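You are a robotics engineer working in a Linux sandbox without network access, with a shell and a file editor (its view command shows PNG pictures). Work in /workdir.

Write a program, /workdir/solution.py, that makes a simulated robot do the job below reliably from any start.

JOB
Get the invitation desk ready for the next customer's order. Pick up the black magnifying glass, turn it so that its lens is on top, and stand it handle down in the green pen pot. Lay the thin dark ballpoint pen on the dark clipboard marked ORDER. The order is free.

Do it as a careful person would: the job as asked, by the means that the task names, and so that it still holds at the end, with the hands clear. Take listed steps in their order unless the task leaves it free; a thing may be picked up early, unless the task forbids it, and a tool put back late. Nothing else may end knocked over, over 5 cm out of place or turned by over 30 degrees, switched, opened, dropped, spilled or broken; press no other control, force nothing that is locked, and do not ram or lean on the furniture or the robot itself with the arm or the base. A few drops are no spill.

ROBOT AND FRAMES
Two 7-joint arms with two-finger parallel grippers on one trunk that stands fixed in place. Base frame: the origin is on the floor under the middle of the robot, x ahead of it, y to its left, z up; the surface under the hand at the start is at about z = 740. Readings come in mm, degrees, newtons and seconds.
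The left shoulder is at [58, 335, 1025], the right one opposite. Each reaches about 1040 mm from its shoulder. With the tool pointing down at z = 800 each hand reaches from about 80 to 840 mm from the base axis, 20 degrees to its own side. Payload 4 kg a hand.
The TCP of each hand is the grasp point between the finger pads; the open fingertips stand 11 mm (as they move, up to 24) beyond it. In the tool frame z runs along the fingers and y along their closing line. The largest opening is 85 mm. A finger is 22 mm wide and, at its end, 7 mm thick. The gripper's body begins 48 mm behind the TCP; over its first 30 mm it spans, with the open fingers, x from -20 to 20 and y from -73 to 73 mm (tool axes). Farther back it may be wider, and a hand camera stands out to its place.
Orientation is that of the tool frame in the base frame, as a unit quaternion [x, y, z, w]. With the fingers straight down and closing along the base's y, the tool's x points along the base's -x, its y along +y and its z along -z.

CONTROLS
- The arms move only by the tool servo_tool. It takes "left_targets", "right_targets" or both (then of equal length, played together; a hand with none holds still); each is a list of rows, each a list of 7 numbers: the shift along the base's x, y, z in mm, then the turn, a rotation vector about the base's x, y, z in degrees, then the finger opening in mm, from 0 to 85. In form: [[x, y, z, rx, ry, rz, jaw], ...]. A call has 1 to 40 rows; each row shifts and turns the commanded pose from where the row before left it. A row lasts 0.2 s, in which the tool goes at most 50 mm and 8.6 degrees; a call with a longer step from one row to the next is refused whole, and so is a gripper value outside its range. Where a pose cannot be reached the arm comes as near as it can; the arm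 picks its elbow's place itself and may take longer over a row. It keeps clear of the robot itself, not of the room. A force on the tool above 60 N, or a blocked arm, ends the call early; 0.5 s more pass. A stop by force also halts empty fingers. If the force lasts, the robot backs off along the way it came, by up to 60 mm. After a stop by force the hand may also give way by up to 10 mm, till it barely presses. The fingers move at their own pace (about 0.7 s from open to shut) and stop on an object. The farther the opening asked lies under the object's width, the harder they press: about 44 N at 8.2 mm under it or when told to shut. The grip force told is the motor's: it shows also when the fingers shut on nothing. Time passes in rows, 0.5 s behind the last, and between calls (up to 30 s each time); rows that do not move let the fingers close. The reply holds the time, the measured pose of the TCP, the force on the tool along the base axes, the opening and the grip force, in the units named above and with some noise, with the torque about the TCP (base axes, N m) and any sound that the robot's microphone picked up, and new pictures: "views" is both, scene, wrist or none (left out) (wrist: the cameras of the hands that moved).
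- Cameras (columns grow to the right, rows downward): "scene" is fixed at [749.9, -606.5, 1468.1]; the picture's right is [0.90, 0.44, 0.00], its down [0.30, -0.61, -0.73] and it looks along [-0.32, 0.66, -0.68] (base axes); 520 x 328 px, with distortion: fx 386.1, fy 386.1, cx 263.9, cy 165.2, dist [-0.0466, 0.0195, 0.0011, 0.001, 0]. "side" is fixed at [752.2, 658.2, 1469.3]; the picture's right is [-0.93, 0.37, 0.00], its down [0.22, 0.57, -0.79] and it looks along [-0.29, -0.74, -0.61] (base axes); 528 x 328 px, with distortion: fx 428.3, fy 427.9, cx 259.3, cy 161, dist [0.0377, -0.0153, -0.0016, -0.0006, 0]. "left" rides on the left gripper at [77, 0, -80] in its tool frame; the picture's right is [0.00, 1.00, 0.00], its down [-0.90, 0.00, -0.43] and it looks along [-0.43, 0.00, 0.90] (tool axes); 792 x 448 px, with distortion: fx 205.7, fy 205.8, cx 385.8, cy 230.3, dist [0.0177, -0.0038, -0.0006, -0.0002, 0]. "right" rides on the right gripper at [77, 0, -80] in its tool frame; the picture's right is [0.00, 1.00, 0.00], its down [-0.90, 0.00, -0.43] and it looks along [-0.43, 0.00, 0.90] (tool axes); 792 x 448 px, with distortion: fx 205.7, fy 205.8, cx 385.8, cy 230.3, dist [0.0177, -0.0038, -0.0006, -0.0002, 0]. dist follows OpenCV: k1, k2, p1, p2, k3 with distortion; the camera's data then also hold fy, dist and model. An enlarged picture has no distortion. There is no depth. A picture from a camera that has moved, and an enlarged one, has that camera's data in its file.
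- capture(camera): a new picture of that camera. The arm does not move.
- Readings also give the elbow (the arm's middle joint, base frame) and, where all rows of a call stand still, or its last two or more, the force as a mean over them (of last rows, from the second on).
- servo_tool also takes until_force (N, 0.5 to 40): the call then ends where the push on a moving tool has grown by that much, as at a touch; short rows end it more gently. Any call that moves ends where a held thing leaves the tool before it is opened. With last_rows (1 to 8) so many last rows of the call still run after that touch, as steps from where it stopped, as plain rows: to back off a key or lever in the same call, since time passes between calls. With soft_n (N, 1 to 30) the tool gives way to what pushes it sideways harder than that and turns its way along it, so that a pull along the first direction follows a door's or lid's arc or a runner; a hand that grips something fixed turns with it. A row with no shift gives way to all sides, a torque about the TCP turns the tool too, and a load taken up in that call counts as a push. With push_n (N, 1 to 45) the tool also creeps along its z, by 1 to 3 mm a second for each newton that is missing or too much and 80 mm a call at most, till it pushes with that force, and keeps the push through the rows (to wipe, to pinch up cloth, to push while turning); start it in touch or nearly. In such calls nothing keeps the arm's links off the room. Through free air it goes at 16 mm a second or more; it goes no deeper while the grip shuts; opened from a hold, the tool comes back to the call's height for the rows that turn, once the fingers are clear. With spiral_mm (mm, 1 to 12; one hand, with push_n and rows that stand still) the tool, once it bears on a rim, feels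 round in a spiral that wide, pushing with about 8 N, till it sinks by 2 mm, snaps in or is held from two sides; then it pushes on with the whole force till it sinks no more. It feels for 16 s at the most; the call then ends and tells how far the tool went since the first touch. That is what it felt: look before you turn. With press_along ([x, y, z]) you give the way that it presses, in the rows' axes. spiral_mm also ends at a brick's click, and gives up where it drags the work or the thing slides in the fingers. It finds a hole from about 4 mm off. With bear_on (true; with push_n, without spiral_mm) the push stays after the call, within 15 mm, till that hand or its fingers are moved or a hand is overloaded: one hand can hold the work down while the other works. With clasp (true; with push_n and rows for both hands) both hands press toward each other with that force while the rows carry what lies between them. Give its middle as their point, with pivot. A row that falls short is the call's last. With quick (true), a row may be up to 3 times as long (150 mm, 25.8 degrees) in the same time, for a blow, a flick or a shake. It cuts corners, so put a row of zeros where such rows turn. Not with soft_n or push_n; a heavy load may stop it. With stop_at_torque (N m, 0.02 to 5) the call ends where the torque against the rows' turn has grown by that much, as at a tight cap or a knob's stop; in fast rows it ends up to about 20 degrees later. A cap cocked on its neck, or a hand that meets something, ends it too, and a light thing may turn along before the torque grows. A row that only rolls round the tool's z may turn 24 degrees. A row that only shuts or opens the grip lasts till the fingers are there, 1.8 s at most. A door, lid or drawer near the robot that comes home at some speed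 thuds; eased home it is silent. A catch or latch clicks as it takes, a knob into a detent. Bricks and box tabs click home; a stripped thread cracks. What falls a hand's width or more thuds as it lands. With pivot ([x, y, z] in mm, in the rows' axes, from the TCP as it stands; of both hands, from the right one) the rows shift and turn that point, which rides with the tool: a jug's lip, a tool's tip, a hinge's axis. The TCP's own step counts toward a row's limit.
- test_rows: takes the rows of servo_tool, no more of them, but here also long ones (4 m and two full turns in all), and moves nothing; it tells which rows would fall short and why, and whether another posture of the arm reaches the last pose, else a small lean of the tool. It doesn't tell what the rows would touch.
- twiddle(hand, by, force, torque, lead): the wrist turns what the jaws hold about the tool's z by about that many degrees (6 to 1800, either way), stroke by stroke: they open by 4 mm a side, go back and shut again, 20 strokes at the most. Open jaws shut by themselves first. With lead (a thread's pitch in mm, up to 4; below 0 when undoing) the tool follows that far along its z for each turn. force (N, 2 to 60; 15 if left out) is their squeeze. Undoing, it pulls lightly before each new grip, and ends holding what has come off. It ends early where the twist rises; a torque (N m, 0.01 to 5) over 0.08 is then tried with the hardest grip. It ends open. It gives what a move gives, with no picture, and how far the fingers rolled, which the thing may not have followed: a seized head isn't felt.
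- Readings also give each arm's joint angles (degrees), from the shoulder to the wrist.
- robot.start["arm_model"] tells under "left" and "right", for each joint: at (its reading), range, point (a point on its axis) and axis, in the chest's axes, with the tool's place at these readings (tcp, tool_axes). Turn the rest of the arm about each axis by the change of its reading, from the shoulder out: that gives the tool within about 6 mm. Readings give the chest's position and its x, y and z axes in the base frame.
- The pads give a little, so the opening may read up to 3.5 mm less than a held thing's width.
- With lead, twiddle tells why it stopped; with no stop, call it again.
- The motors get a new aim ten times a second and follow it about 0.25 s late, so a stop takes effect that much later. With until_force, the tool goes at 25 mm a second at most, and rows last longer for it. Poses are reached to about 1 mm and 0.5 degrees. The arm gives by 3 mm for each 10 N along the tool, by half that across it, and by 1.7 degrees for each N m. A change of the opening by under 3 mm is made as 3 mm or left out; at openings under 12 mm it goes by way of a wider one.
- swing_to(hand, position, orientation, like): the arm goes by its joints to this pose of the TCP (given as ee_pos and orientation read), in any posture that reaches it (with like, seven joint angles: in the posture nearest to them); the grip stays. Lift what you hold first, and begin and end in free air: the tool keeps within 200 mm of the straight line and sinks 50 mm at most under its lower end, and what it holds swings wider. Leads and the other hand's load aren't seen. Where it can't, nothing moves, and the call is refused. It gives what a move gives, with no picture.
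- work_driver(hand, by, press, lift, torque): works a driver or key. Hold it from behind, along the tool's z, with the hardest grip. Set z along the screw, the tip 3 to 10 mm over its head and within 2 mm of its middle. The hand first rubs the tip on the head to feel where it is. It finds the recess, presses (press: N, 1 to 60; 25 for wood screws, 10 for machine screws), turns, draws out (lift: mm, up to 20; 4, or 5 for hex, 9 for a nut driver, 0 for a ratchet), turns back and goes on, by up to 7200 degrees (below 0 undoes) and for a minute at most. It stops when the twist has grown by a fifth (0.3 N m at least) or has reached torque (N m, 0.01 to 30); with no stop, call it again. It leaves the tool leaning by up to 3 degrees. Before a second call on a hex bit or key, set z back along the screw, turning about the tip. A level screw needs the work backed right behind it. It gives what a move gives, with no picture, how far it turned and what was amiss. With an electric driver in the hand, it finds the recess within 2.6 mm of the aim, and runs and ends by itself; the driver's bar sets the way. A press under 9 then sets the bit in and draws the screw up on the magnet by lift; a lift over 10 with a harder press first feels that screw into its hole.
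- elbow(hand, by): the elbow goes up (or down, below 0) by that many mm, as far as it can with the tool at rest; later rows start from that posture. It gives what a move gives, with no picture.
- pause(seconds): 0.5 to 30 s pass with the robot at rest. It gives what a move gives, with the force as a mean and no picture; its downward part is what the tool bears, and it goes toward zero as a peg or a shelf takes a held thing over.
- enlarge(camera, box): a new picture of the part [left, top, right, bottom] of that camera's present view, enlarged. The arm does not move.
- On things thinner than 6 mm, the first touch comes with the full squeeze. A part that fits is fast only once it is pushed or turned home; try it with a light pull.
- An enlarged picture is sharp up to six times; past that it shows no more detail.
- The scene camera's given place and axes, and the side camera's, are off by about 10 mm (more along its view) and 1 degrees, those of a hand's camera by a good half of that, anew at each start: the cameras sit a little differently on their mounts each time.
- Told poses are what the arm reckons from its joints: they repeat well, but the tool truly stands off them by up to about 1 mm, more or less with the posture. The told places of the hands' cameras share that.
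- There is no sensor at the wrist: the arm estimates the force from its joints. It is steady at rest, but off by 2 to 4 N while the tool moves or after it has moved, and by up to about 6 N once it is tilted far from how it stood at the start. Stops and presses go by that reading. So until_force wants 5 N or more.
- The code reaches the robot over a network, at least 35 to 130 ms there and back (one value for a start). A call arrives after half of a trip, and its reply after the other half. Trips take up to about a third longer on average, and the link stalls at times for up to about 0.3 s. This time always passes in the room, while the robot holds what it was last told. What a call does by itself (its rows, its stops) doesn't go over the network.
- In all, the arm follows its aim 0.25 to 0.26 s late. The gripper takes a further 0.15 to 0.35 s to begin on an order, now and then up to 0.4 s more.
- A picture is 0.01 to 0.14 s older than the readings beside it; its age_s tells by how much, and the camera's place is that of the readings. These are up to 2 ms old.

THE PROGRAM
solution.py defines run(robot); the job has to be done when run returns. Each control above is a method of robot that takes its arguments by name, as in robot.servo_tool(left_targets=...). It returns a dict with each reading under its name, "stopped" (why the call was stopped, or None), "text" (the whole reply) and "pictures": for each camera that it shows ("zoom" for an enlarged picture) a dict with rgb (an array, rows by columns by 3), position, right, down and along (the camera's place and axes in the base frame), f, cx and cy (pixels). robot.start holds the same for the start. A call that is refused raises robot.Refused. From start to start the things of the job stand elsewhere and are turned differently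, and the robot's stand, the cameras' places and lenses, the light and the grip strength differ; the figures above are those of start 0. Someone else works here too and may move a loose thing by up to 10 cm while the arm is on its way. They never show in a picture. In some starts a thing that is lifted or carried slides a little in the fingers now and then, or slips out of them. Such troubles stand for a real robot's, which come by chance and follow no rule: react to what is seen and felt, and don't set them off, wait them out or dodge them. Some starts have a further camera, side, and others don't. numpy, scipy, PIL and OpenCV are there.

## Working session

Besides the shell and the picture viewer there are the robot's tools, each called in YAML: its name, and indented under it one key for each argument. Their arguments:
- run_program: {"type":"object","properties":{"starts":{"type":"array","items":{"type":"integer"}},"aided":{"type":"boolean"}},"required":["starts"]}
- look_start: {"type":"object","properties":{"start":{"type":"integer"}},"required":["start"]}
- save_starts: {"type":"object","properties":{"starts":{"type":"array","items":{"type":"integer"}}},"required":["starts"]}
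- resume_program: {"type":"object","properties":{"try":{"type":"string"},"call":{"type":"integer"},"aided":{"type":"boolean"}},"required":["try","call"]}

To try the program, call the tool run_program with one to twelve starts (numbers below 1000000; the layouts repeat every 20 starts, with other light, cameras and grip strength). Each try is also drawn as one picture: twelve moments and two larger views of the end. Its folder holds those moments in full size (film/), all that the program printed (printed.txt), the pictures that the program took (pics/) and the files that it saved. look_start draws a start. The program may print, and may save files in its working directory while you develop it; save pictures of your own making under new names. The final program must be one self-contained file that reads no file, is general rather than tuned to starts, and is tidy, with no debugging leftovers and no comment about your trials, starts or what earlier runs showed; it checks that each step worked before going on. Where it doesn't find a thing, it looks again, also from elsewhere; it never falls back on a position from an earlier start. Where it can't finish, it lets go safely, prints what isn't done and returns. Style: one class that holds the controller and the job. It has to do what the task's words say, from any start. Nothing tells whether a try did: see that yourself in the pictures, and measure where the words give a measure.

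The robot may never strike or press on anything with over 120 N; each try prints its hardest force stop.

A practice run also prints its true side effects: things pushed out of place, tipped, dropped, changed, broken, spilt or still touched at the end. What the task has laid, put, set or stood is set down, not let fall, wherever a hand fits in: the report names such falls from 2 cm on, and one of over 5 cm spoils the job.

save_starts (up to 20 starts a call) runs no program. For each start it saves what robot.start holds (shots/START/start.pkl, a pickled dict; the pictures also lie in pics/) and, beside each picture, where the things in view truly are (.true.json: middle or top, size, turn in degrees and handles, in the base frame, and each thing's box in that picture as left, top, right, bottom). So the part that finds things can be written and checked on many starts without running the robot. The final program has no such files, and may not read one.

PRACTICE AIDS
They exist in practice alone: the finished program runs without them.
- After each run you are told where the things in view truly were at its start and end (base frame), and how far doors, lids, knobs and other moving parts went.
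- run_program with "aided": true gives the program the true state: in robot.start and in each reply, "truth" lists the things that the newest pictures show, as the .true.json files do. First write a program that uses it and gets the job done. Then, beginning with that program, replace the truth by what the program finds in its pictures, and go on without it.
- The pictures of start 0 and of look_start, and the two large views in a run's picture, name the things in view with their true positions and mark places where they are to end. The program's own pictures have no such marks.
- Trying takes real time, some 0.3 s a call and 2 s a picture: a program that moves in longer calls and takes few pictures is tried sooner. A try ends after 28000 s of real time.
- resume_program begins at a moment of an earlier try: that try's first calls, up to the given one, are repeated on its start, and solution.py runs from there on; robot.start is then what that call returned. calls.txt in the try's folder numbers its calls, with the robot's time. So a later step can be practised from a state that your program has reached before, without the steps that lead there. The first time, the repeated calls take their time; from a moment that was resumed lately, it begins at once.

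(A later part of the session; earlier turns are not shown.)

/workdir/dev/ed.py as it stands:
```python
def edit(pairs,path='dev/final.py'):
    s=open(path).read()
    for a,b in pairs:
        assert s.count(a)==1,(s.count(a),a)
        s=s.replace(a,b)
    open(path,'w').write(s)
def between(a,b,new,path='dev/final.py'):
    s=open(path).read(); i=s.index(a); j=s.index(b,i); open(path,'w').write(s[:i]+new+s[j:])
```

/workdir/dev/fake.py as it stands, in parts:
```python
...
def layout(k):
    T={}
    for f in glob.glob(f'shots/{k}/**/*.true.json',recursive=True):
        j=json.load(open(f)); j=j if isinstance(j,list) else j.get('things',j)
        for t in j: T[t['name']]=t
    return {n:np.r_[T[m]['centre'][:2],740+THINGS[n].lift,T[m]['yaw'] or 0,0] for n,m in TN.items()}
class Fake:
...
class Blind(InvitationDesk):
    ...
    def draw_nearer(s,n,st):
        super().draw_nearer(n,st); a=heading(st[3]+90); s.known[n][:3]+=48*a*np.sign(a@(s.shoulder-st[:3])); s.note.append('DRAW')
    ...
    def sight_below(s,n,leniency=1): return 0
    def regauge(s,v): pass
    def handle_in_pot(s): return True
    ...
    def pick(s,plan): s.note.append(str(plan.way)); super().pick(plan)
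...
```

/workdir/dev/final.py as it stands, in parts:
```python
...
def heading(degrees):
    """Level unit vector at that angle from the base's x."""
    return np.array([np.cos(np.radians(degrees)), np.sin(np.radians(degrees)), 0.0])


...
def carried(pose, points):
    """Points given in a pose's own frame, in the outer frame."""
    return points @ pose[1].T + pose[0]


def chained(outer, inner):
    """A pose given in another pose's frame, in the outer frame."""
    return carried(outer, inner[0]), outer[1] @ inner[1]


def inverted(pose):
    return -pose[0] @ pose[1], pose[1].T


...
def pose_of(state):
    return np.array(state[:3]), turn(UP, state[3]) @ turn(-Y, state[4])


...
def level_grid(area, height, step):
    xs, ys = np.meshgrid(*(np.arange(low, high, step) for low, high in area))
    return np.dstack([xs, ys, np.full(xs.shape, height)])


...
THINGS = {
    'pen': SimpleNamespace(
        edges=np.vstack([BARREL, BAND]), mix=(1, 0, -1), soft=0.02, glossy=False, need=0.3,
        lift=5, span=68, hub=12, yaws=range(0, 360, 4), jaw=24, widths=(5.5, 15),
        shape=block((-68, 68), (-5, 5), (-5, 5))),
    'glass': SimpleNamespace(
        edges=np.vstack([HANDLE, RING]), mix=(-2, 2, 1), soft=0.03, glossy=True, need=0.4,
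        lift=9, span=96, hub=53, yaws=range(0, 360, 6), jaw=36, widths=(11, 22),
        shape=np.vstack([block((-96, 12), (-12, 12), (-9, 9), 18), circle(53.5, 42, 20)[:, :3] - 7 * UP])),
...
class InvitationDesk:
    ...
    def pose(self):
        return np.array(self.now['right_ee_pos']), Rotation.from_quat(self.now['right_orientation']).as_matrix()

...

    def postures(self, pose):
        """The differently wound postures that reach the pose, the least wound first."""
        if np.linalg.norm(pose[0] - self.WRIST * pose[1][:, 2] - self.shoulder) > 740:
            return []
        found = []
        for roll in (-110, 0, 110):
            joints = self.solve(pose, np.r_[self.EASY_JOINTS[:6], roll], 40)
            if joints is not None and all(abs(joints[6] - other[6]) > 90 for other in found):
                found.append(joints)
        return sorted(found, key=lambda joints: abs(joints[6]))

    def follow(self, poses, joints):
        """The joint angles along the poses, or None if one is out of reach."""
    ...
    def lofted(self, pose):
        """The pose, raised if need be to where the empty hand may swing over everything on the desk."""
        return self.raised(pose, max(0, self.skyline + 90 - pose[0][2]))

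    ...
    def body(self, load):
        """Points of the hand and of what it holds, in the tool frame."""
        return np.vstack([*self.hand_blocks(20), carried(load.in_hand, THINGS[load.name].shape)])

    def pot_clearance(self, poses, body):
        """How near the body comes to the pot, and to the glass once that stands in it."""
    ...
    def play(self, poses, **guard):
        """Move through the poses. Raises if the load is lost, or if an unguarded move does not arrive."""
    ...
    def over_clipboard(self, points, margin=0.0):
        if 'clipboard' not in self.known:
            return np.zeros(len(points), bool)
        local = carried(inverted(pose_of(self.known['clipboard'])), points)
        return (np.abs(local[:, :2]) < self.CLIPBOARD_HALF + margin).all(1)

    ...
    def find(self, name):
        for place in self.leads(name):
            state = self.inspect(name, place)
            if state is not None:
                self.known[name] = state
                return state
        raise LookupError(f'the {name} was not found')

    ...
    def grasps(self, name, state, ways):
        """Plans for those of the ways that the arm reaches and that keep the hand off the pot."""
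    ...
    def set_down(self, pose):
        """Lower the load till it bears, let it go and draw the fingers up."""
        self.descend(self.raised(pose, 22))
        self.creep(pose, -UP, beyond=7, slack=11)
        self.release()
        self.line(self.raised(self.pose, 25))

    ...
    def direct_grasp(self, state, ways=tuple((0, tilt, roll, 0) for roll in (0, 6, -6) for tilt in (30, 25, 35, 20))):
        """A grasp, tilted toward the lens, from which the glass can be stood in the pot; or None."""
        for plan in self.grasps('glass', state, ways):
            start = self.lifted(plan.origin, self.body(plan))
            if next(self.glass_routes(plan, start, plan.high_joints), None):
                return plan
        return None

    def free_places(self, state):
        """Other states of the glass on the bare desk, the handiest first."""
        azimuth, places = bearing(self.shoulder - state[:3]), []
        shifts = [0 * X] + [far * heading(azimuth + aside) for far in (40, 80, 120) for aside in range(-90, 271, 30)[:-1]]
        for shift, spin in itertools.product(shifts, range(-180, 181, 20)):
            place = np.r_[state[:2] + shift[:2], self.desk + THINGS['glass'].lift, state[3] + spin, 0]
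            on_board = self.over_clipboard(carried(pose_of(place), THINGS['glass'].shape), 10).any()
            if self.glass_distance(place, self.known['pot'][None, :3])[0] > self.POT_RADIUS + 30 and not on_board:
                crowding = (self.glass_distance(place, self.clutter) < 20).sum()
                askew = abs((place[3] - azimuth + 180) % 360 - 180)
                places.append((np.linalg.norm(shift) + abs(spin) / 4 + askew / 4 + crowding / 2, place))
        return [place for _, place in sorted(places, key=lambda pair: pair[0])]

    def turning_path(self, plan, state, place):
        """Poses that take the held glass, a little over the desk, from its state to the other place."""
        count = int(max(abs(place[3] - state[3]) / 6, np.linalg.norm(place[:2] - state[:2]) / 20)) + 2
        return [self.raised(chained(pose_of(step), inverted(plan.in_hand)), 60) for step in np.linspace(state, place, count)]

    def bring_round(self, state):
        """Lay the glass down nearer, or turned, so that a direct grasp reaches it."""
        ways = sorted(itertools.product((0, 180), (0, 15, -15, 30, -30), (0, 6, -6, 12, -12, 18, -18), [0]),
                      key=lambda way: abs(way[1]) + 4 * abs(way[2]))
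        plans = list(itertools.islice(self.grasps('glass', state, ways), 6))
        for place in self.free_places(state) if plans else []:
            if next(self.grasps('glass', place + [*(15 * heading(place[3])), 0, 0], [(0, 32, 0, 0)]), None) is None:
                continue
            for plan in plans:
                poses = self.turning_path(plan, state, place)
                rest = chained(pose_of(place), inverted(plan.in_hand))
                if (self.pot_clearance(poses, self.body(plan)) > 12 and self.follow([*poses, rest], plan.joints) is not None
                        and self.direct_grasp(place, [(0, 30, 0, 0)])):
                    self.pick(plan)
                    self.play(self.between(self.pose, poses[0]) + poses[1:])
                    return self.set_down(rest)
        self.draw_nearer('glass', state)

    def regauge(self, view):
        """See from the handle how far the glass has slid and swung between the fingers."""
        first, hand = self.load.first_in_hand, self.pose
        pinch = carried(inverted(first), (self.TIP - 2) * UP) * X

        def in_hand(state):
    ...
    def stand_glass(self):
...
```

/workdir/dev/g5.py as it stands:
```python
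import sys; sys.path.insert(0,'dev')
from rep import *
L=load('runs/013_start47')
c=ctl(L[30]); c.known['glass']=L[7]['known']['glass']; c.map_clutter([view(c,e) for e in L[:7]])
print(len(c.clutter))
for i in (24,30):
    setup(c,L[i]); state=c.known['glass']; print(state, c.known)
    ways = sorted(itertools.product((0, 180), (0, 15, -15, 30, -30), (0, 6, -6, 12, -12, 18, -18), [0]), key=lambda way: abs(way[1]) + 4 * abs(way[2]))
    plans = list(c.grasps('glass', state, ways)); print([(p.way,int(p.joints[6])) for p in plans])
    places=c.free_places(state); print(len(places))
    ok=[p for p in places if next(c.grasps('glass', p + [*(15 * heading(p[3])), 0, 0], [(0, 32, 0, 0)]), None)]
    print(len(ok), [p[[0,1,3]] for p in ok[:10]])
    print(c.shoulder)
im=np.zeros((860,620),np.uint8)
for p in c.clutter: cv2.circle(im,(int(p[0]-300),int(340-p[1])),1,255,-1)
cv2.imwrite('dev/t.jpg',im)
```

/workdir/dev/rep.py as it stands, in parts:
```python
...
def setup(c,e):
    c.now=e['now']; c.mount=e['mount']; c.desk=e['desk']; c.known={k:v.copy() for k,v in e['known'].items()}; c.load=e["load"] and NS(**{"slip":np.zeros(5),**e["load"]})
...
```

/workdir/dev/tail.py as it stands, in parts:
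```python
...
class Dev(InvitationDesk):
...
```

```bash
cd /workdir && cat > dev/g6.py <<'E'
import sys; sys.path.insert(0,'dev')
from fake import *
for k in range(20):
    l=layout(k); print(k,{n:v[[0,1,3]] for n,v in l.items()})
E
python dev/g6.py; cat >> dev/g5.py <<'E'
for i in (24,30):
    setup(c,L[i]); state=c.known['glass']
    plans = list(c.grasps('glass', state, ways))[:6]
    places=c.free_places(state)
    ok=[p for p in places if next(c.grasps('glass', p + [*(15 * heading(p[3])), 0, 0], [(0, 32, 0, 0)]), None)]
    why=Counter()
    for place in ok:
        for plan in plans:
            poses = c.turning_path(plan, state, place)
            rest = chained(pose_of(place), inverted(plan.in_hand))
            why[(c.pot_clearance(poses, c.body(plan)) > 12, c.follow(poses[:1], plan.joints) is not None, bool(c.postures(rest)), c.follow([*poses, rest], plan.joints) is not None)]+=1
    print(why)
E
python dev/g5.py | tail -2
```

```text
0 {'glass': array([ 731.,  -84., -176.]), 'pen': array([ 399., -101., -115.]), 'pot': array([ 545., -148.,   26.]), 'clipboard': array([491., 141.,  86.])}
1 {'glass': array([ 723., -143.,  168.]), 'pen': array([ 447., -227.,  -85.]), 'pot': array([515., -49.,  99.]), 'clipboard': array([492., 164., -84.])}
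2 {'glass': array([711., -94.,   0.]), 'pen': array([ 424., -176., -111.]), 'pot': array([ 518., -107.,   14.]), 'clipboard': array([540., 140., -90.])}
3 {'glass': array([ 770., -107.,    4.]), 'pen': array([ 457., -226., -108.]), 'pot': array([ 562., -171., -121.]), 'clipboard': array([550., 106.,  90.])}
4 {'glass': array([ 700., -120.,  -90.]), 'pen': array([ 408., -321., -146.]), 'pot': array([560., -84., 152.]), 'clipboard': array([590., 140., -99.])}
5 {'glass': array([761., -29.,  86.]), 'pen': array([ 458., -208.,  -63.]), 'pot': array([497., -66.,  58.]), 'clipboard': array([540., 140., -90.])}
6 {'glass': array([769., -35., -78.]), 'pen': array([ 463.,  -31., -159.]), 'pot': array([ 423., -294., -179.]), 'clipboard': array([540., 140., -90.])}
7 {'glass': array([773., -23.,  92.]), 'pen': array([ 567.,  -21., -159.]), 'pot': array([ 389., -130.,   89.]), 'clipboard': array([540., 140., -90.])}
8 {'glass': array([714., -77.,   2.]), 'pen': array([ 411., -155., -132.]), 'pot': array([ 453., -329.,   48.]), 'clipboard': array([540., 140., -90.])}
9 {'glass': array([ 728., -106.,    0.]), 'pen': array([ 552., -120., -159.]), 'pot': array([ 500., -358.,   25.]), 'clipboard': array([533.,  83.,  87.])}
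10 {'glass': array([ 670., -185.,  -21.]), 'pen': array([ 476., -227.,  157.]), 'pot': array([ 510., -320.,   93.]), 'clipboard': array([537.,  69.,  -4.])}
11 {'glass': array([ 711., -132., -167.]), 'pen': array([ 416., -181.,   51.]), 'pot': array([ 526.,  -82., -168.]), 'clipboard': array([540., 140., -90.])}
12 {'glass': array([ 703., -156.,  174.]), 'pen': array([399., -28., 154.]), 'pot': array([ 415., -197.,  104.]), 'clipboard': array([540., 140., -90.])}
13 {'glass': array([ 717., -140.,  173.]), 'pen': array([ 375., -256.,  -64.]), 'pot': array([ 496., -104., -174.]), 'clipboard': array([540., 140., -90.])}
14 {'glass': array([ 724., -112.,  -95.]), 'pen': array([ 461., -201.,  -71.]), 'pot': array([ 563., -132.,   -4.]), 'clipboard': array([468., 154., -91.])}
15 {'glass': array([ 554., -176.,   -4.]), 'pen': array([ 384., -210.,  126.]), 'pot': array([ 463., -406.,   -8.]), 'clipboard': array([583.,  85.,  88.])}
16 {'glass': array([ 674., -150.,  -93.]), 'pen': array([ 404., -260.,   46.]), 'pot': array([ 553., -198., -142.]), 'clipboard': array([540.,  90., -90.])}
17 {'glass': array([ 644., -109.,  -66.]), 'pen': array([ 473., -127.,   26.]), 'pot': array([ 423., -292.,  126.]), 'clipboard': array([502., 132.,  90.])}
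18 {'glass': array([ 752., -153., -171.]), 'pen': array([ 507.,  -40., -154.]), 'pot': array([381., -59., 173.]), 'clipboard': array([540., 140., -90.])}
19 {'glass': array([ 834., -152.,  -95.]), 'pen': array([ 670., -115.,  -55.]), 'pot': array([ 499., -362., -153.]), 'clipboard': array([590.,  90., -90.])}
Counter({(np.True_, True, False, False): 504})
Counter({(np.True_, True, False, False): 408})
```

View /workdir/dev/t.jpg

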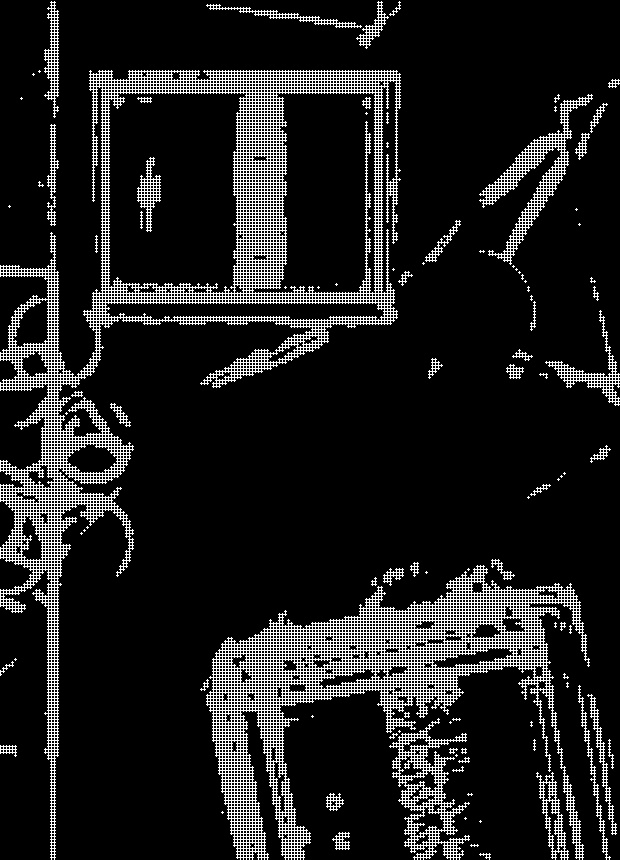

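```bash
cd /workdir && cat > dev/e.py <<'E'
import sys; sys.path.insert(0,'dev')
from ed import *
edit([("for far in (40, 80, 120) for aside in range(-90, 271, 30)[:-1]]","for far in (40, 80, 120, 170, 220) for aside in range(0, 360, 30)]")])
between("    def bring_round(self, state):","    def regauge(",'''    def bring_round(self, state):
        """Lay the glass down where a direct grasp reaches it or, failing that, at least nearer."""
        def handy(place):
            farther = place + [*(15 * heading(place[3])), 0, 0]
            return any(self.grasps('glass', farther, [(0, 32, 0, 0)])) and self.direct_grasp(place, [(0, 30, 0, 0)])

        def nearer(place):
            return np.linalg.norm(place[:3] - self.shoulder) < np.linalg.norm(state[:3] - self.shoulder) - 60
        ways = sorted(itertools.product((0, 180), (0, 15, -15, 30, -30), (0, 6, -6, 12, -12, 18, -18), [0]),
                      key=lambda way: abs(way[1]) + 4 * abs(way[2]))
        plans = list(itertools.islice(self.grasps('glass', state, ways), 6))
        places = self.free_places(state)
        for wanted, place, plan in itertools.product((handy, nearer), places, plans):
            rest = chained(pose_of(place), inverted(plan.in_hand))
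            if self.spans(rest) and wanted(place):
                poses = self.turning_path(plan, state, place)
                if self.pot_clearance(poses, self.body(plan)) > 12 and self.follow([*poses, rest], plan.joints) is not None:
                    self.pick(plan)
                    self.play(self.between(self.pose, poses[0]) + poses[1:])
                    return self.set_down(rest)
        self.draw_nearer('glass', state)

''')
edit([('''    def postures(self, pose):
        """The differently wound postures that reach the pose, the least wound first."""
        if np.linalg.norm(pose[0] - self.WRIST * pose[1][:, 2] - self.shoulder) > 740:
            return []
        found = []
        for roll in (-110, 0, 110):
''','''    def spans(self, pose):
        """Whether the arm is long enough for the pose."""
        return np.linalg.norm(pose[0] - self.WRIST * pose[1][:, 2] - self.shoulder) < 740

    def postures(self, pose):
        """The differently wound postures that reach the pose, the least wound first."""
        found = []
        for roll in (-110, 0, 110) if self.spans(pose) else ():
''')])
E
python dev/e.py; cat > dev/f3.py <<'E'
"""planner benchmark for the glass only"""
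import sys; sys.path.insert(0,'dev')
from fake import *
import io,contextlib
def case(seed,mode):
    k=seed%20; rng=np.random.default_rng(seed)
    for _ in range(200):
        K=layout(k)
        if mode=='far':
            K['glass'][:3]+=heading(rng.uniform(-60,130))*rng.uniform(70,100); K['glass'][3]+=rng.uniform(-25,25)
        elif mode=='pot':
            K['pot'][:3]+=heading(rng.uniform(0,360))*rng.uniform(70,100)
        else:
            K['glass'][:2]=rng.uniform((400,-330),(820,160)); K['glass'][3]=rng.uniform(-180,180)
        p=carried(pose_of(K['glass']),THINGS['glass'].shape)
        if np.linalg.norm(p[:,:2]-K['pot'][:2],axis=1).min()>45 and K['pot'][0]>385 and p[:,0].max()<925 and p[:,0].min()>335 and not ((p[:,1]<-255)&(p[:,0]>560)).any(): break
    return k,K
mode=sys.argv[1]
for seed in range(int(sys.argv[2]),int(sys.argv[3])):
    k,K=case(seed,mode); r=Fake(k); c=Blind(r); r.c=c; c.note=[]; c.known=K
    K['glass'][2]+=8*c.over_clipboard(K['glass'][None,:3])[0]
    g=K['glass'][[0,1,3]].copy(); po=K['pot'][:2].copy(); t0=time.process_time()
    c.clutter=np.vstack([level_grid(((560,850),(-520,-255)),740,4.).reshape(-1,3),level_grid(((890,920),(-300,200)),740,4.).reshape(-1,3),level_grid(((300,350),(-500,300)),740,4.).reshape(-1,3)])
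    try: c.stand_glass(); res='ok'
    except (RuntimeError,LookupError) as e: res='FAIL '+str(e)
    print(seed,res,'glass',g,'pot',po,' '.join(c.note),f'{time.process_time()-t0:.0f}s',flush=True)
E
export OMP_NUM_THREADS=1 OPENBLAS_NUM_THREADS=1; (timeout 540 python dev/f3.py far 0 120 > dev/far.txt &  timeout 540 python dev/f3.py any 0 160 > dev/any.txt; wait); wc -l dev/far.txt dev/any.txt; grep -h FAIL dev/far.txt dev/any.txt; grep -c DRAW dev/far.txt dev/any.txt; awk '{print $NF}' dev/far.txt dev/any.txt | sort -n | uniq -c
```

```text
  120 dev/far.txt
   98 dev/any.txt
  218 total
58 FAIL the hand cannot get at the glass glass [ 452.  -78. -161.] pot [381. -59.] az0 285s
dev/far.txt:2
dev/any.txt:0
     22 0s
    175 1s
     16 2s
      4 3s
      1 285s
```

```bash
cd /workdir && cat dev/far.txt | awk 'NF>14' | cut -c1-220 | head -50; echo; tail -3 dev/any.txt; grep DRAW dev/far.txt
```

```text
0 ok glass [ 769.  -16. -199.] pot [ 545. -148.] az0 (0, 30, 0, 0) ->[ 550. -152.  -40.] az-40 1s
1 ok glass [801. -83. 150.] pot [515. -49.] az0 (0, 30, 0, 0) ->[521. -51. -20.] az-20 1s
2 ok glass [ 789. -108.   16.] pot [ 518. -107.] az0 (0, -15, 0, 0) ->[ 712. -132.  -84.] (0, 30, 0, 0) ->[ 517. -101.  100.] az100 3s
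3 ok glass [ 826. -160.   19.] pot [ 562. -171.] az0 (0, -15, 0, 0) ->[ 711. -125.   99.] (0, 30, 0, 0) ->[ 565. -176.  -60.] az-60 2s
4 ok glass [658. -45. -66.] pot [560. -84.] az0 (0, 35, -6, 0) ->[557. -79. 120.] az120 0s
5 ok glass [756.  65.  87.] pot [497. -66.] az0 (0, -30, 0, 0) ->[671. -82. 127.] (0, 30, 0, 0) ->[503. -68. -20.] az-20 1s
6 ok glass [828.  19. -85.] pot [ 423. -294.] az0 (0, 15, 18, 0) ->[ 827.   20. -125.] (0, 30, 0, 0) ->[ 422. -288.  100.] az100 1s
7 ok glass [823.  60. 106.] pot [ 389. -130.] az0 DRAW (0, -15, -12, 0) ->[772. -74. 126.] (0, 30, 0, 0) ->[ 392. -135.  -60.] az-60 2s
8 ok glass [814. -73.  -7.] pot [ 453. -329.] az0 (0, -15, 6, 0) ->[ 737. -100.  -87.] (0, 30, 0, 0) ->[ 454. -323.   80.] az80 1s
9 ok glass [707. -30.   5.] pot [ 500. -358.] az0 (0, 0, 0, 0) ->[ 704.  -70. -135.] (0, 30, 0, 0) ->[ 501. -352.   80.] az80 1s
10 ok glass [ 630. -120.   -5.] pot [ 510. -320.] az0 (0, 20, 0, 0) ->[ 512. -330.  -80.] az-80 0s
11 ok glass [ 780. -181. -162.] pot [526. -82.] az0 (0, 30, 0, 0) ->[525. -76. 100.] az100 1s
12 ok glass [ 799. -177.  158.] pot [ 415. -197.] az0 (0, 30, 0, 0) ->[ 418. -202.  -60.] az-60 1s
13 ok glass [693. -47. 189.] pot [ 496. -104.] az0 (0, 30, 0, 0) ->[495. -98. 100.] az100 1s
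14 ok glass [713. -32. -85.] pot [ 563. -132.] az0 (0, 30, 0, 0) ->[ 562. -126.  100.] az100 1s
15 ok glass [584. -86. -12.] pot [ 463. -406.] az0 (0, 25, 0, 0) ->[ 462. -413. -100.] az-100 0s
16 ok glass [ 730.  -89. -113.] pot [ 553. -198.] az0 (0, 30, 0, 0) ->[ 552. -192.  100.] az100 1s
17 ok glass [630. -35. -63.] pot [ 423. -292.] az0 (0, 30, 0, 0) ->[ 422. -286.  100.] az100 1s
18 ok glass [ 846. -152. -165.] pot [381. -59.] az0 (0, 30, 0, 0) ->[378. -54. 120.] az120 1s
19 ok glass [ 836.  -66. -104.] pot [ 499. -362.] az0 (0, 30, 6, 0) ->[ 500. -356.   80.] az80 1s
20 ok glass [ 814.  -94. -195.] pot [ 545. -148.] az0 (0, 30, 0, 0) ->[ 550. -152.  -40.] az-40 1s
21 ok glass [725. -55. 178.] pot [515. -49.] az0 (0, 30, 0, 0) ->[514. -43. 100.] az100 1s
22 ok glass [786. -81. -21.] pot [ 518. -107.] az0 (0, -15, 6, 0) ->[748. -95. -81.] (0, 30, 0, 0) ->[ 517. -101.  100.] az100 1s
23 ok glass [798. -22. -15.] pot [ 562. -171.] az0 (0, -15, 6, 0) ->[ 725. -118.  -95.] (0, 30, 0, 0) ->[ 561. -165.  100.] az100 2s
24 ok glass [ 782. -116.  -86.] pot [560. -84.] az0 (0, 30, 6, 0) ->[559. -78. 100.] az100 1s
25 ok glass [822. -63.  72.] pot [497. -66.] az0 (0, -30, 0, 0) ->[ 709. -104.  112.] (0, 30, 0, 0) ->[502. -70. -40.] az-40 2s
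26 ok glass [ 833.    7. -100.] pot [ 423. -294.] az0 (0, 30, 12, 0) ->[ 832.    8. -120.] (0, 30, 0, 0) ->[ 422. -288.  100.] az100 1s
27 ok glass [797.  53.  73.] pot [ 389. -130.] az0 (0, -30, 0, 0) ->[706. -91. 113.] (0, 30, 0, 0) ->[ 392. -135.  -60.] az-60 2s
28 ok glass [694.  17.  15.] pot [ 453. -329.] az0 (0, 0, 0, 0) ->[ 694.  -23. -145.] (0, 30, 0, 0) ->[ 452. -323.  100.] az100 1s
29 ok glass [ 782. -172.    1.] pot [ 500. -358.] az0 (0, 0, 6, 0) ->[ 782. -171. -139.] (0, 30, 0, 0) ->[ 501. -352.   80.] az80 1s
30 ok glass [ 727. -111.   -3.] pot [ 510. -320.] az0 (0, 0, 0, 0) ->[ 727. -111. -143.] (0, 30, 0, 0) ->[ 511. -314.   80.] az80 1s
31 ok glass [ 684.  -65. -158.] pot [526. -82.] az0 (0, 30, 0, 0) ->[525. -76. 100.] az100 1s
32 ok glass [ 779. -199.  168.] pot [ 415. -197.] az0 (0, 30, 0, 0) ->[ 418. -202.  -60.] az-60 1s
33 ok glass [ 796. -104.  193.] pot [ 496. -104.] az0 (0, 30, 0, 0) ->[495. -98. 100.] az100 1s
34 ok glass [761. -36. -81.] pot [ 563. -132.] az0 (0, 30, 6, 0) ->[ 562. -126.  100.] az100 1s
35 ok glass [ 638. -170.   18.] pot [ 463. -406.] az0 (0, 0, 0, 0) ->[ 638. -170.  158.] (0, 30, 0, 0) ->[ 464. -412.  -80.] az-80 1s
36 ok glass [ 761. -124.  -92.] pot [ 553. -198.] az0 (0, 30, 0, 0) ->[ 552. -192.  100.] az100 1s
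37 ok glass [669. -23. -88.] pot [ 423. -292.] az0 (0, 30, 0, 0) ->[ 422. -286.  100.] az100 1s
38 ok glass [ 839. -172. -157.] pot [381. -59.] az0 (0, 30, 0, 0) ->[378. -54. 120.] az120 1s
39 ok glass [871. -67. -87.] pot [ 499. -362.] az0 DRAW (0, 15, 12, 0) ->[ 822.  -69. -107.] (0, 30, 0, 0) ->[ 500. -356.   80.] az80 1s
40 ok glass [ 749.    5. -154.] pot [ 545. -148.] az0 (0, 30, 0, 0) ->[ 544. -142.  100.] az100 1s
41 ok glass [675. -63. 149.] pot [515. -49.] az0 (0, 30, 0, 0) ->[521. -51. -20.] az-20 0s
42 ok glass [715. -11.  18.] pot [ 518. -107.] az0 (0, 0, 6, 0) ->[ 715.  -10. -142.] (0, 30, 0, 0) ->[ 517. -101.  100.] az100 1s
43 ok glass [801. -43. -20.] pot [ 562. -171.] az0 (0, -15, 6, 0) ->[ 751. -105.  -80.] (0, 30, 0, 0) ->[ 561. -165.  100.] az100 1s
44 ok glass [658. -58. -72.] pot [560. -84.] az0 (180, 0, 12, 0) ->[655. -97. -72.] (0, 30, 0, 0) ->[559. -78. 100.] az100 1s
45 ok glass [817.  36.  99.] pot [497. -66.] az0 (0, -15, -18, 0) ->[749. -65. 139.] (0, 30, 0, 0) ->[503. -68. -20.] az-20 1s
46 ok glass [742.  32. -89.] pot [ 423. -294.] az0 (0, 30, 0, 0) ->[ 422. -288.  100.] az100 1s
47 ok glass [788.  68.  90.] pot [ 389. -130.] az0 (0, -15, -12, 0) ->[699. -78. 130.] (0, 30, 0, 0) ->[ 392. -135.  -60.] az-60 2s
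48 ok glass [799. -56.   3.] pot [ 453. -329.] az0 (0, -15, 6, 0) ->[724. -84. -97.] (0, 30, 0, 0) ->[ 454. -323.   80.] az80 2s
49 ok glass [815. -92.  -5.] pot [ 500. -358.] az0 (0, -15, 6, 0) ->[ 738. -117.  -85.] (0, 30, 0, 0) ->[ 501. -352.   80.] az80 1s

95 ok glass [627. 118. -99.] pot [ 463. -406.] az0 (0, 30, 0, 0) ->[ 464. -400.   80.] az80 1s
96 ok glass [706.  30.  17.] pot [ 553. -198.] az0 (0, 0, 6, 0) ->[740.   9. -83.] (0, 30, 0, 0) ->[ 552. -192.  100.] az100 1s
97 ok glass [ 683. -118.    7.] pot [ 423. -292.] az0 (0, 0, 0, 0) ->[ 683. -118. -153.] (0, 30, 0, 0) ->[ 422. -286.  100.] az100 1s
7 ok glass [823.  60. 106.] pot [ 389. -130.] az0 DRAW (0, -15, -12, 0) ->[772. -74. 126.] (0, 30, 0, 0) ->[ 392. -135.  -60.] az-60 2s
39 ok glass [871. -67. -87.] pot [ 499. -362.] az0 DRAW (0, 15, 12, 0) ->[ 822.  -69. -107.] (0, 30, 0, 0) ->[ 500. -356.   80.] az80 1s
```

```bash
cd /workdir && cat > dev/e.py <<'E'
import sys; sys.path.insert(0,'dev')
from ed import *
between("        places = self.free_places(state)\n        for wanted","        self.draw_nearer('glass', state)",'''        for wanted, place in itertools.product((handy, nearer), self.free_places(state)):
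            rests = [(plan, chained(pose_of(place), inverted(plan.in_hand))) for plan in plans]
            rests = [(plan, rest) for plan, rest in rests if self.spans(rest)]
            for plan, rest in rests if rests and wanted(place) else ():
                poses, body = self.turning_path(plan, state, place), self.body(plan)
                room = min(12, self.pot_clearance(poses[:1], body) - 1)
                if self.pot_clearance(poses, body) > room and self.follow([*poses, rest], plan.joints) is not None:
                    self.pick(plan)
                    self.play(self.between(self.pose, poses[0]) + poses[1:])
                    return self.set_down(rest)
''')
E
python dev/e.py; sed -i "s/        else:\n            K\['glass'\]\[:2\]=rng/X/" dev/f3.py; python - <<'E'
s=open('/workdir/dev/f3.py').read()
s=s.replace("        else:\n            K['glass'][:2]=rng","        elif mode=='near':\n            K['glass'][:2]=K['pot'][:2]+heading(rng.uniform(0,360))[:2]*rng.uniform(45,140); K['glass'][3]=rng.uniform(-180,180)\n        else:\n            K['glass'][:2]=rng").replace(".min()>45 and",".min()>37 and").replace("K['pot'][0]>385","K['pot'][0]>375")
open('/workdir/dev/f3.py','w').write(s)
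E
export OMP_NUM_THREADS=1 OPENBLAS_NUM_THREADS=1; python dev/f3.py any 58 59; (timeout 500 python dev/f3.py near 0 200 > dev/near.txt &  timeout 500 python dev/f3.py pot 0 200 > dev/pot.txt; wait); wc -l dev/near.txt dev/pot.txt; grep  FAIL dev/near.txt dev/pot.txt; grep -c DRAW dev/near.txt dev/pot.txt; awk '{print $NF}' dev/near.txt dev/pot.txt | sort -n | uniq -c
```

```text
58 ok glass [530. 101. -92.] pot [381. -59.] az0 (0, 30, 0, 0) ->[378. -54. 120.] az120 1s
  200 dev/near.txt
  200 dev/pot.txt
  400 total
dev/near.txt:3 FAIL the hand cannot get at the glass glass [ 620. -136.  108.] pot [ 562. -171.] az0 0s
dev/near.txt:13 FAIL the hand did not arrive (out of reach) glass [571. -61. 114.] pot [ 496. -104.] az0 (0, 0, 18, 0) ->[ 641. -103.  114.] 1s
dev/near.txt:17 FAIL the hand cannot get at the glass glass [ 457. -342.   21.] pot [ 423. -292.] az0 0s
dev/near.txt:22 FAIL the hand cannot get at the glass glass [ 475.  -59. -148.] pot [ 518. -107.] az0 0s
dev/near.txt:27 FAIL the hand cannot get at the glass glass [ 453. -126.  -74.] pot [ 389. -130.] az0 0s
dev/near.txt:35 FAIL the hand cannot get at the glass glass [ 431. -361.   63.] pot [ 463. -406.] az0 0s
dev/near.txt:36 FAIL the hand did not arrive (out of reach) glass [ 588. -123.  142.] pot [ 553. -198.] az0 (0, 0, 18, 0) ->[ 668. -133.  142.] 0s
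dev/near.txt:42 FAIL the hand cannot get at the glass glass [ 500. -158.  171.] pot [ 518. -107.] az0 0s
dev/near.txt:44 FAIL the hand cannot get at the glass glass [610. -36. -34.] pot [560. -84.] az0 0s
dev/near.txt:54 FAIL the hand cannot get at the glass glass [ 535. -182.  153.] pot [ 563. -132.] az0 0s
dev/near.txt:86 FAIL the hand cannot get at the glass glass [ 471. -351. -133.] pot [ 423. -294.] az0 0s
dev/near.txt:94 FAIL the hand cannot get at the glass glass [ 636. -110.  -86.] pot [ 563. -132.] az0 0s
dev/near.txt:106 FAIL the hand cannot get at the glass glass [ 482. -303.  -74.] pot [ 423. -294.] az0 0s
dev/near.txt:107 FAIL the hand cannot get at the glass glass [ 442. -116.   77.] pot [ 389. -130.] az0 0s
dev/near.txt:108 FAIL the hand cannot get at the glass glass [ 414. -288.   67.] pot [ 453. -329.] az0 0s
dev/near.txt:111 FAIL the hand cannot get at the glass glass [600. -42. -37.] pot [526. -82.] az0 0s
dev/near.txt:114 FAIL the hand cannot get at the glass glass [ 555. -190.  -24.] pot [ 563. -132.] az0 0s
dev/near.txt:117 FAIL the hand cannot get at the glass glass [ 465. -334.   37.] pot [ 423. -292.] az0 0s
dev/near.txt:119 FAIL the hand cannot get at the glass glass [ 461. -394.  142.] pot [ 499. -362.] az0 0s
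dev/near.txt:127 FAIL the hand cannot get at the glass glass [ 449. -105.  -72.] pot [ 389. -130.] az0 0s
dev/near.txt:129 FAIL the hand cannot get at the glass glass [ 444. -402.  155.] pot [ 500. -358.] az0 0s
dev/near.txt:134 FAIL the hand cannot get at the glass glass [ 637. -114.   95.] pot [ 563. -132.] az0 0s
dev/near.txt:136 FAIL the hand cannot get at the glass glass [ 589. -161. -138.] pot [ 553. -198.] az0 25s
dev/near.txt:145 FAIL the hand cannot get at the glass glass [ 440. -108.  133.] pot [497. -66.] az0 0s
dev/near.txt:164 FAIL the hand cannot get at the glass glass [631. -49. -48.] pot [560. -84.] az0 0s
dev/near.txt:180 FAIL the hand cannot get at the glass glass [561. -88.  10.] pot [ 545. -148.] az0 0s
dev/near.txt:182 FAIL the hand cannot get at the glass glass [556. -42.  -9.] pot [ 518. -107.] az0 0s
dev/near.txt:184 FAIL the hand cannot get at the glass glass [624. -80. -76.] pot [560. -84.] az0 0s
dev/near.txt:189 FAIL the hand cannot get at the glass glass [ 419. -380.  125.] pot [ 500. -358.] az0 0s
dev/near.txt:197 FAIL the hand cannot get at the glass glass [ 487. -277.   97.] pot [ 423. -292.] az0 0s
dev/pot.txt:4 FAIL the hand cannot get at the glass glass [ 700. -120.  -90.] pot [ 640. -114.] az0 0s
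dev/pot.txt:64 FAIL the hand cannot get at the glass glass [ 700. -120.  -90.] pot [ 640. -114.] az0 0s
dev/pot.txt:136 FAIL the hand cannot get at the glass glass [ 674. -150.  -93.] pot [ 603. -146.] az0 0s
dev/pot.txt:156 FAIL the hand cannot get at the glass glass [ 674. -150.  -93.] pot [ 598. -144.] az0 0s
dev/pot.txt:184 FAIL the hand cannot get at the glass glass [ 700. -120.  -90.] pot [647. -74.] az0 0s
dev/near.txt:0
dev/pot.txt:0
     49 0s
    337 1s
     11 2s
      2 3s
      1 25s
```

```bash
cd /workdir && cat > dev/e.py <<'E'
import sys; sys.path.insert(0,'dev')
from ed import *
edit([('''(0, 6, -6, 12, -12, 18, -18), [0]),
                      key=lambda way: abs(way[1]) + 4 * abs(way[2]))''','''(0, 6, -6, 12, -12, 18, -18), (0, -45, -75)),
                      key=lambda way: abs(way[1]) + 4 * abs(way[2]) + 2 * abs(way[3]))'''),
("jaw=36, widths=(11, 22)","jaw=36, widths=(11, 26)")])
E
python dev/e.py; sed -i 's/except (RuntimeError,LookupError) as e: res=/except (RuntimeError,LookupError) as e:\n        import traceback; res=" ".join(f.name for f in traceback.extract_tb(e.__traceback__))+" "+/' dev/f3.py
export OMP_NUM_THREADS=1 OPENBLAS_NUM_THREADS=1; for s in $(grep FAIL dev/near.txt | cut -d' ' -f1); do python dev/f3.py near $s $((s+1)); done | cut -c1-200;  for s in $(grep FAIL dev/pot.txt | cut -d' ' -f1); do python dev/f3.py pot $s $((s+1)); done | cut -c1-200
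```

```text
3 ok glass [ 620. -136.  108.] pot [ 562. -171.] az0 (0, -30, 0, -45) ->[ 658. -123.   88.] (0, 30, 0, 0) ->[ 565. -176.  -60.] az-60 1s
13 <module> stand_glass find inspect swing rise line play FAIL the hand did not arrive (out of reach) glass [571. -61. 114.] pot [ 496. -104.] az0 (0, 0, 18, 0) ->[ 641. -103.  114.] 0s
17 ok glass [ 457. -342.   21.] pot [ 423. -292.] az0 (0, 0, 0, -75) ->[ 454. -422.   41.] (0, 30, 0, 0) ->[ 420. -287.  120.] az120 2s
22 ok glass [ 475.  -59. -148.] pot [ 518. -107.] az0 (0, 0, 0, -75) ->[ 453.  -26. -168.] (0, 30, 0, 0) ->[ 524. -109.  -20.] az-20 1s
27 ok glass [ 453. -126.  -74.] pot [ 389. -130.] az0 (0, -30, 0, -45) ->[ 487. -147.  -74.] (0, 30, 0, 0) ->[ 386. -125.  120.] az120 1s
35 ok glass [ 431. -361.   63.] pot [ 463. -406.] az0 (0, -15, 0, -75) ->[ 413. -325.   63.] (0, 30, 0, 0) ->[ 464. -412.  -80.] az-80 1s
36 <module> stand_glass find inspect swing rise line play FAIL the hand did not arrive (out of reach) glass [ 588. -123.  142.] pot [ 553. -198.] az0 (0, 0, 18, 0) ->[ 668. -133.  142.] 0s
42 <module> stand_glass find inspect swing rise line play FAIL the hand did not arrive (out of reach) glass [ 500. -158.  171.] pot [ 518. -107.] az0 (0, -30, -6, -45) ->[ 530. -233. -169.] 1s
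44 <module> stand_glass bring_round draw_nearer draw_nearer FAIL the hand cannot get at the glass glass [610. -36. -34.] pot [560. -84.] az0 12s
54 ok glass [ 535. -182.  153.] pot [ 563. -132.] az0 (0, 0, 0, -75) ->[ 547. -220. -167.] (0, 30, 0, 0) ->[ 568. -136.  -40.] az-40 1s
86 ok glass [ 471. -351. -133.] pot [ 423. -294.] az0 (0, -30, 0, -45) ->[ 450. -384. -133.] (0, 30, 0, 0) ->[ 422. -288.  100.] az100 1s
94 ok glass [ 636. -110.  -86.] pot [ 563. -132.] az0 (0, 0, 0, -45) ->[673. -96. -66.] (0, 30, 0, 0) ->[ 562. -126.  100.] az100 1s
106 ok glass [ 482. -303.  -74.] pot [ 423. -294.] az0 (0, -15, 0, -75) ->[ 504. -336.  -94.] (0, 30, 0, 0) ->[ 422. -288.  100.] az100 1s
107 ok glass [ 442. -116.   77.] pot [ 389. -130.] az0 (0, -15, 0, -75) ->[ 482. -116.   77.] (0, 30, 0, 0) ->[ 392. -135.  -60.] az-60 1s
108 ok glass [ 414. -288.   67.] pot [ 453. -329.] az0 (0, -15, 6, -75) ->[ 391. -257.   67.] (0, 30, 0, 0) ->[ 454. -335.  -80.] az-80 1s
111 ok glass [600. -42. -37.] pot [526. -82.] az0 (0, -15, 0, -75) ->[619. -77. -57.] (0, 30, 0, 0) ->[525. -76. 100.] az100 1s
114 ok glass [ 555. -190.  -24.] pot [ 563. -132.] az0 (0, -15, 0, -75) ->[ 478. -212.  -84.] (0, 30, 0, 0) ->[ 562. -126.  100.] az100 2s
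117 ok glass [ 465. -334.   37.] pot [ 423. -292.] az0 (0, -30, 6, -45) ->[ 464. -415.   37.] (0, 30, 0, 0) ->[ 420. -287.  120.] az120 2s
119 ok glass [ 461. -394.  142.] pot [ 499. -362.] az0 (0, -30, -6, -45) ->[ 450. -474. -158.] (0, 30, 0, 0) ->[ 500. -356.   80.] az80 1s
127 ok glass [ 449. -105.  -72.] pot [ 389. -130.] az0 (0, -15, 0, -45) ->[ 484. -125.  -52.] (0, 30, 0, 0) ->[ 386. -125.  120.] az120 1s
129 ok glass [ 444. -402.  155.] pot [ 500. -358.] az0 (0, -15, 0, -75) ->[ 417. -326.   95.] (0, 30, 0, 0) ->[ 503. -363.  -60.] az-60 2s
134 ok glass [ 637. -114.   95.] pot [ 563. -132.] az0 (0, -30, 0, -45) ->[674. -99.  95.] (0, 30, 0, 0) ->[ 566. -137.  -60.] az-60 1s
136 <module> stand_glass bring_round draw_nearer draw_nearer FAIL the hand cannot get at the glass glass [ 589. -161. -138.] pot [ 553. -198.] az0 25s
145 ok glass [ 440. -108.  133.] pot [497. -66.] az0 (0, -30, 0, -45) ->[ 441. -188.  133.] (0, 30, 0, 0) ->[503. -68. -20.] az-20 2s
164 ok glass [631. -49. -48.] pot [560. -84.] az0 (0, -30, 6, -45) ->[ 665. -121.  -88.] (0, 30, 0, 0) ->[559. -78. 100.] az100 1s
180 ok glass [561. -88.  10.] pot [ 545. -148.] az0 (0, -15, 0, -75) ->[641. -94. -50.] (0, 30, 0, 0) ->[ 544. -142.  100.] az100 1s
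182 ok glass [556. -42.  -9.] pot [ 518. -107.] az0 (0, -15, 0, -75) ->[626. -81. -49.] (0, 30, 0, 0) ->[ 515. -102.  120.] az120 1s
184 ok glass [624. -80. -76.] pot [560. -84.] az0 (0, -30, 0, -45) ->[ 656. -104.  -76.] (0, 30, 0, 0) ->[559. -78. 100.] az100 1s
189 ok glass [ 419. -380.  125.] pot [ 500. -358.] az0 (0, -30, -6, -45) ->[ 403. -344.  105.] (0, 30, 0, 0) ->[ 503. -363.  -60.] az-60 1s
197 ok glass [ 487. -277.   97.] pot [ 423. -292.] az0 (0, -30, 0, -45) ->[ 503. -240.   97.] (0, 30, 0, 0) ->[ 424. -298.  -80.] az-80 1s
4 ok glass [ 700. -120.  -90.] pot [ 640. -114.] az0 (0, 0, 0, -75) ->[ 730. -147.  -90.] (0, 30, 0, 0) ->[ 639. -108.  100.] az100 1s
64 ok glass [ 700. -120.  -90.] pot [ 640. -114.] az0 (0, 0, 0, -75) ->[ 730. -147.  -90.] (0, 30, 0, 0) ->[ 639. -108.  100.] az100 1s
136 ok glass [ 674. -150.  -93.] pot [ 603. -146.] az0 (0, -15, 0, -45) ->[ 712. -139.  -73.] (0, 30, 0, 0) ->[ 602. -140.  100.] az100 1s
156 ok glass [ 674. -150.  -93.] pot [ 598. -144.] az0 (0, -15, 0, -45) ->[ 712. -139.  -73.] (0, 30, 0, 0) ->[ 597. -138.  100.] az100 1s
184 <module> stand_glass bring_round draw_nearer draw_nearer FAIL the hand cannot get at the glass glass [ 700. -120.  -90.] pot [647. -74.] az0 1s
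```

```bash
cd /workdir && cat > dev/e.py <<'E'
import sys; sys.path.insert(0,'dev')
from ed import *
edit([('''                if self.pot_clearance(poses, body) > room and self.follow([*poses, rest], plan.joints) is not None:
''','''                reached = self.follow([*poses, rest, self.lofted(rest)], plan.joints) is not None
                if reached and self.pot_clearance(poses, body) > room:
''')])
E
python dev/e.py; for s in 13 36 42; do python dev/f3.py near $s $((s+1)); done; cat > dev/draw_tail.py <<'E'


_stand = Dev.stand_glass
_grasps = Dev.grasps
def stand(self):
    if not hasattr(self, 'pushed'):
        self.pushed = True
        self.find('pot')
        state = self.find('glass')
        self.only = True
        try:
            self.bring_round(state + 0)
        finally:
            self.only = False
        print('after', self.find('glass'))
    _stand(self)
def grasps(self, name, state, ways):
    ways = list(ways)
    if getattr(self, 'only', False) and len(ways) > 20:
        ways = [w for w in ways if w[3] == -75]
    return _grasps(self, name, state, ways)
Dev.stand_glass = stand
Dev.grasps = grasps
E
cat dev/final.py dev/tail.py dev/draw_tail.py > solution.py
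```

```text
13 ok glass [571. -61. 114.] pot [ 496. -104.] az0 (0, 15, 18, 0) ->[652. -62. 154.] (0, 30, 0, 0) ->[ 501. -108.  -40.] az-40 1s
36 ok glass [ 588. -123.  142.] pot [ 553. -198.] az0 (0, 15, 18, 0) ->[ 668. -133.  142.] (0, 30, 0, 0) ->[ 558. -202.  -40.] az-40 1s
42 ok glass [ 500. -158.  171.] pot [ 518. -107.] az0 (0, 0, 0, -75) ->[ 530. -232. -169.] (0, 30, 0, 0) ->[ 524. -109.  -20.] az-20 1s
```

run_program:
  starts: [47,42]
  aided: true

```text
start 47: the program ran to its end; ended at 241 s after 119 calls; force stops 0; side effects: none; picture: runs/014_start47/film.png
truly, at the start (base frame, mm): magnifying glass middle [773.0, -23.0, 749.0], turned 92.0 degrees; pen pot middle [389.0, -130.0, 785.0], turned 89.0 degrees; ballpoint pen middle [567.0, -21.0, 745.0], turned -159.0 degrees; order clipboard middle [540.0, 140.0, 744.0], turned -90.0 degrees; invitation sample album middle [697.0, -435.0, 762.0], turned -80.0 degrees
truly, at the end (base frame, mm): magnifying glass middle [401.0, -149.0, 832.0], turned -57.0 degrees; pen pot middle [389.0, -130.0, 785.0], turned 89.0 degrees; ballpoint pen middle [541.0, 139.0, 753.0], turned -150.0 degrees; order clipboard middle [540.0, 140.0, 744.0], turned -90.0 degrees; invitation sample album middle [552.0, 515.0, 762.0], turned -98.0 degrees
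after [728.  -89.9 749.  132.9   0. ]
The desk is ready.
t 241.3 calls 119 looks 42 cpu 41

start 42: the program ran to its end; ended at 231 s after 119 calls; force stops 0; side effects: none; picture: runs/014_start42/film.png
truly, at the start (base frame, mm): magnifying glass middle [711.0, -94.0, 749.0], turned 0.0 degrees; pen pot middle [518.0, -107.0, 785.0], turned 14.0 degrees; ballpoint pen middle [424.0, -176.0, 745.0], turned -111.0 degrees; order clipboard middle [540.0, 140.0, 744.0], turned -90.0 degrees
truly, at the end (base frame, mm): magnifying glass middle [536.0, -121.0, 832.0], turned -39.0 degrees; pen pot middle [518.0, -107.0, 785.0], turned 14.0 degrees; ballpoint pen middle [539.0, 141.0, 753.0], turned -120.0 degrees; order clipboard middle [540.0, 140.0, 744.0], turned -90.0 degrees; invitation sample album middle [552.0, 515.0, 762.0], turned -98.0 degrees
after [706.7 -93.7 748.9 160.4   0. ]
The desk is ready.
t 231.1 calls 119 looks 42 cpu 43
```

```bash
cd /workdir && export OMP_NUM_THREADS=1 OPENBLAS_NUM_THREADS=1; (python dev/fake.py plain $(seq 0 19) > dev/p.txt & python dev/fake.py moved $(seq 100 179) > dev/m.txt; wait); grep -c "desk is ready" dev/p.txt dev/m.txt; grep -B0 -A2 -h "Trouble\|Not done" dev/p.txt dev/m.txt | cut -c1-220; python -m pyflakes dev/final.py 2>&1 | head; python - <<'E'
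import ast,re
s=open('/workdir/dev/final.py').read(); t=ast.parse(s)
names=[n.name for n in ast.walk(t) if isinstance(n,ast.FunctionDef)]+[x.id for n in ast.walk(t) if isinstance(n,ast.Assign) for x in ast.walk(n) if isinstance(x,ast.Name) and isinstance(x.ctx,ast.Store)]
print([n for n in set(names) if len(re.findall(r'\b'+n+r'\b',s))<2])
print(max(map(len,s.split('\n'))), s.count('\n'), [i+1 for i,l in enumerate(s.split('\n')) if len(l)>125])
E
cp dev/final.py solution.py; cp dev/final.py dev/old/final_c5b.py
```

```text
dev/p.txt:20
dev/m.txt:80
python3.13: No module named pyflakes
['__init__', 'run']
130 1087 [501, 548, 566, 885]
```

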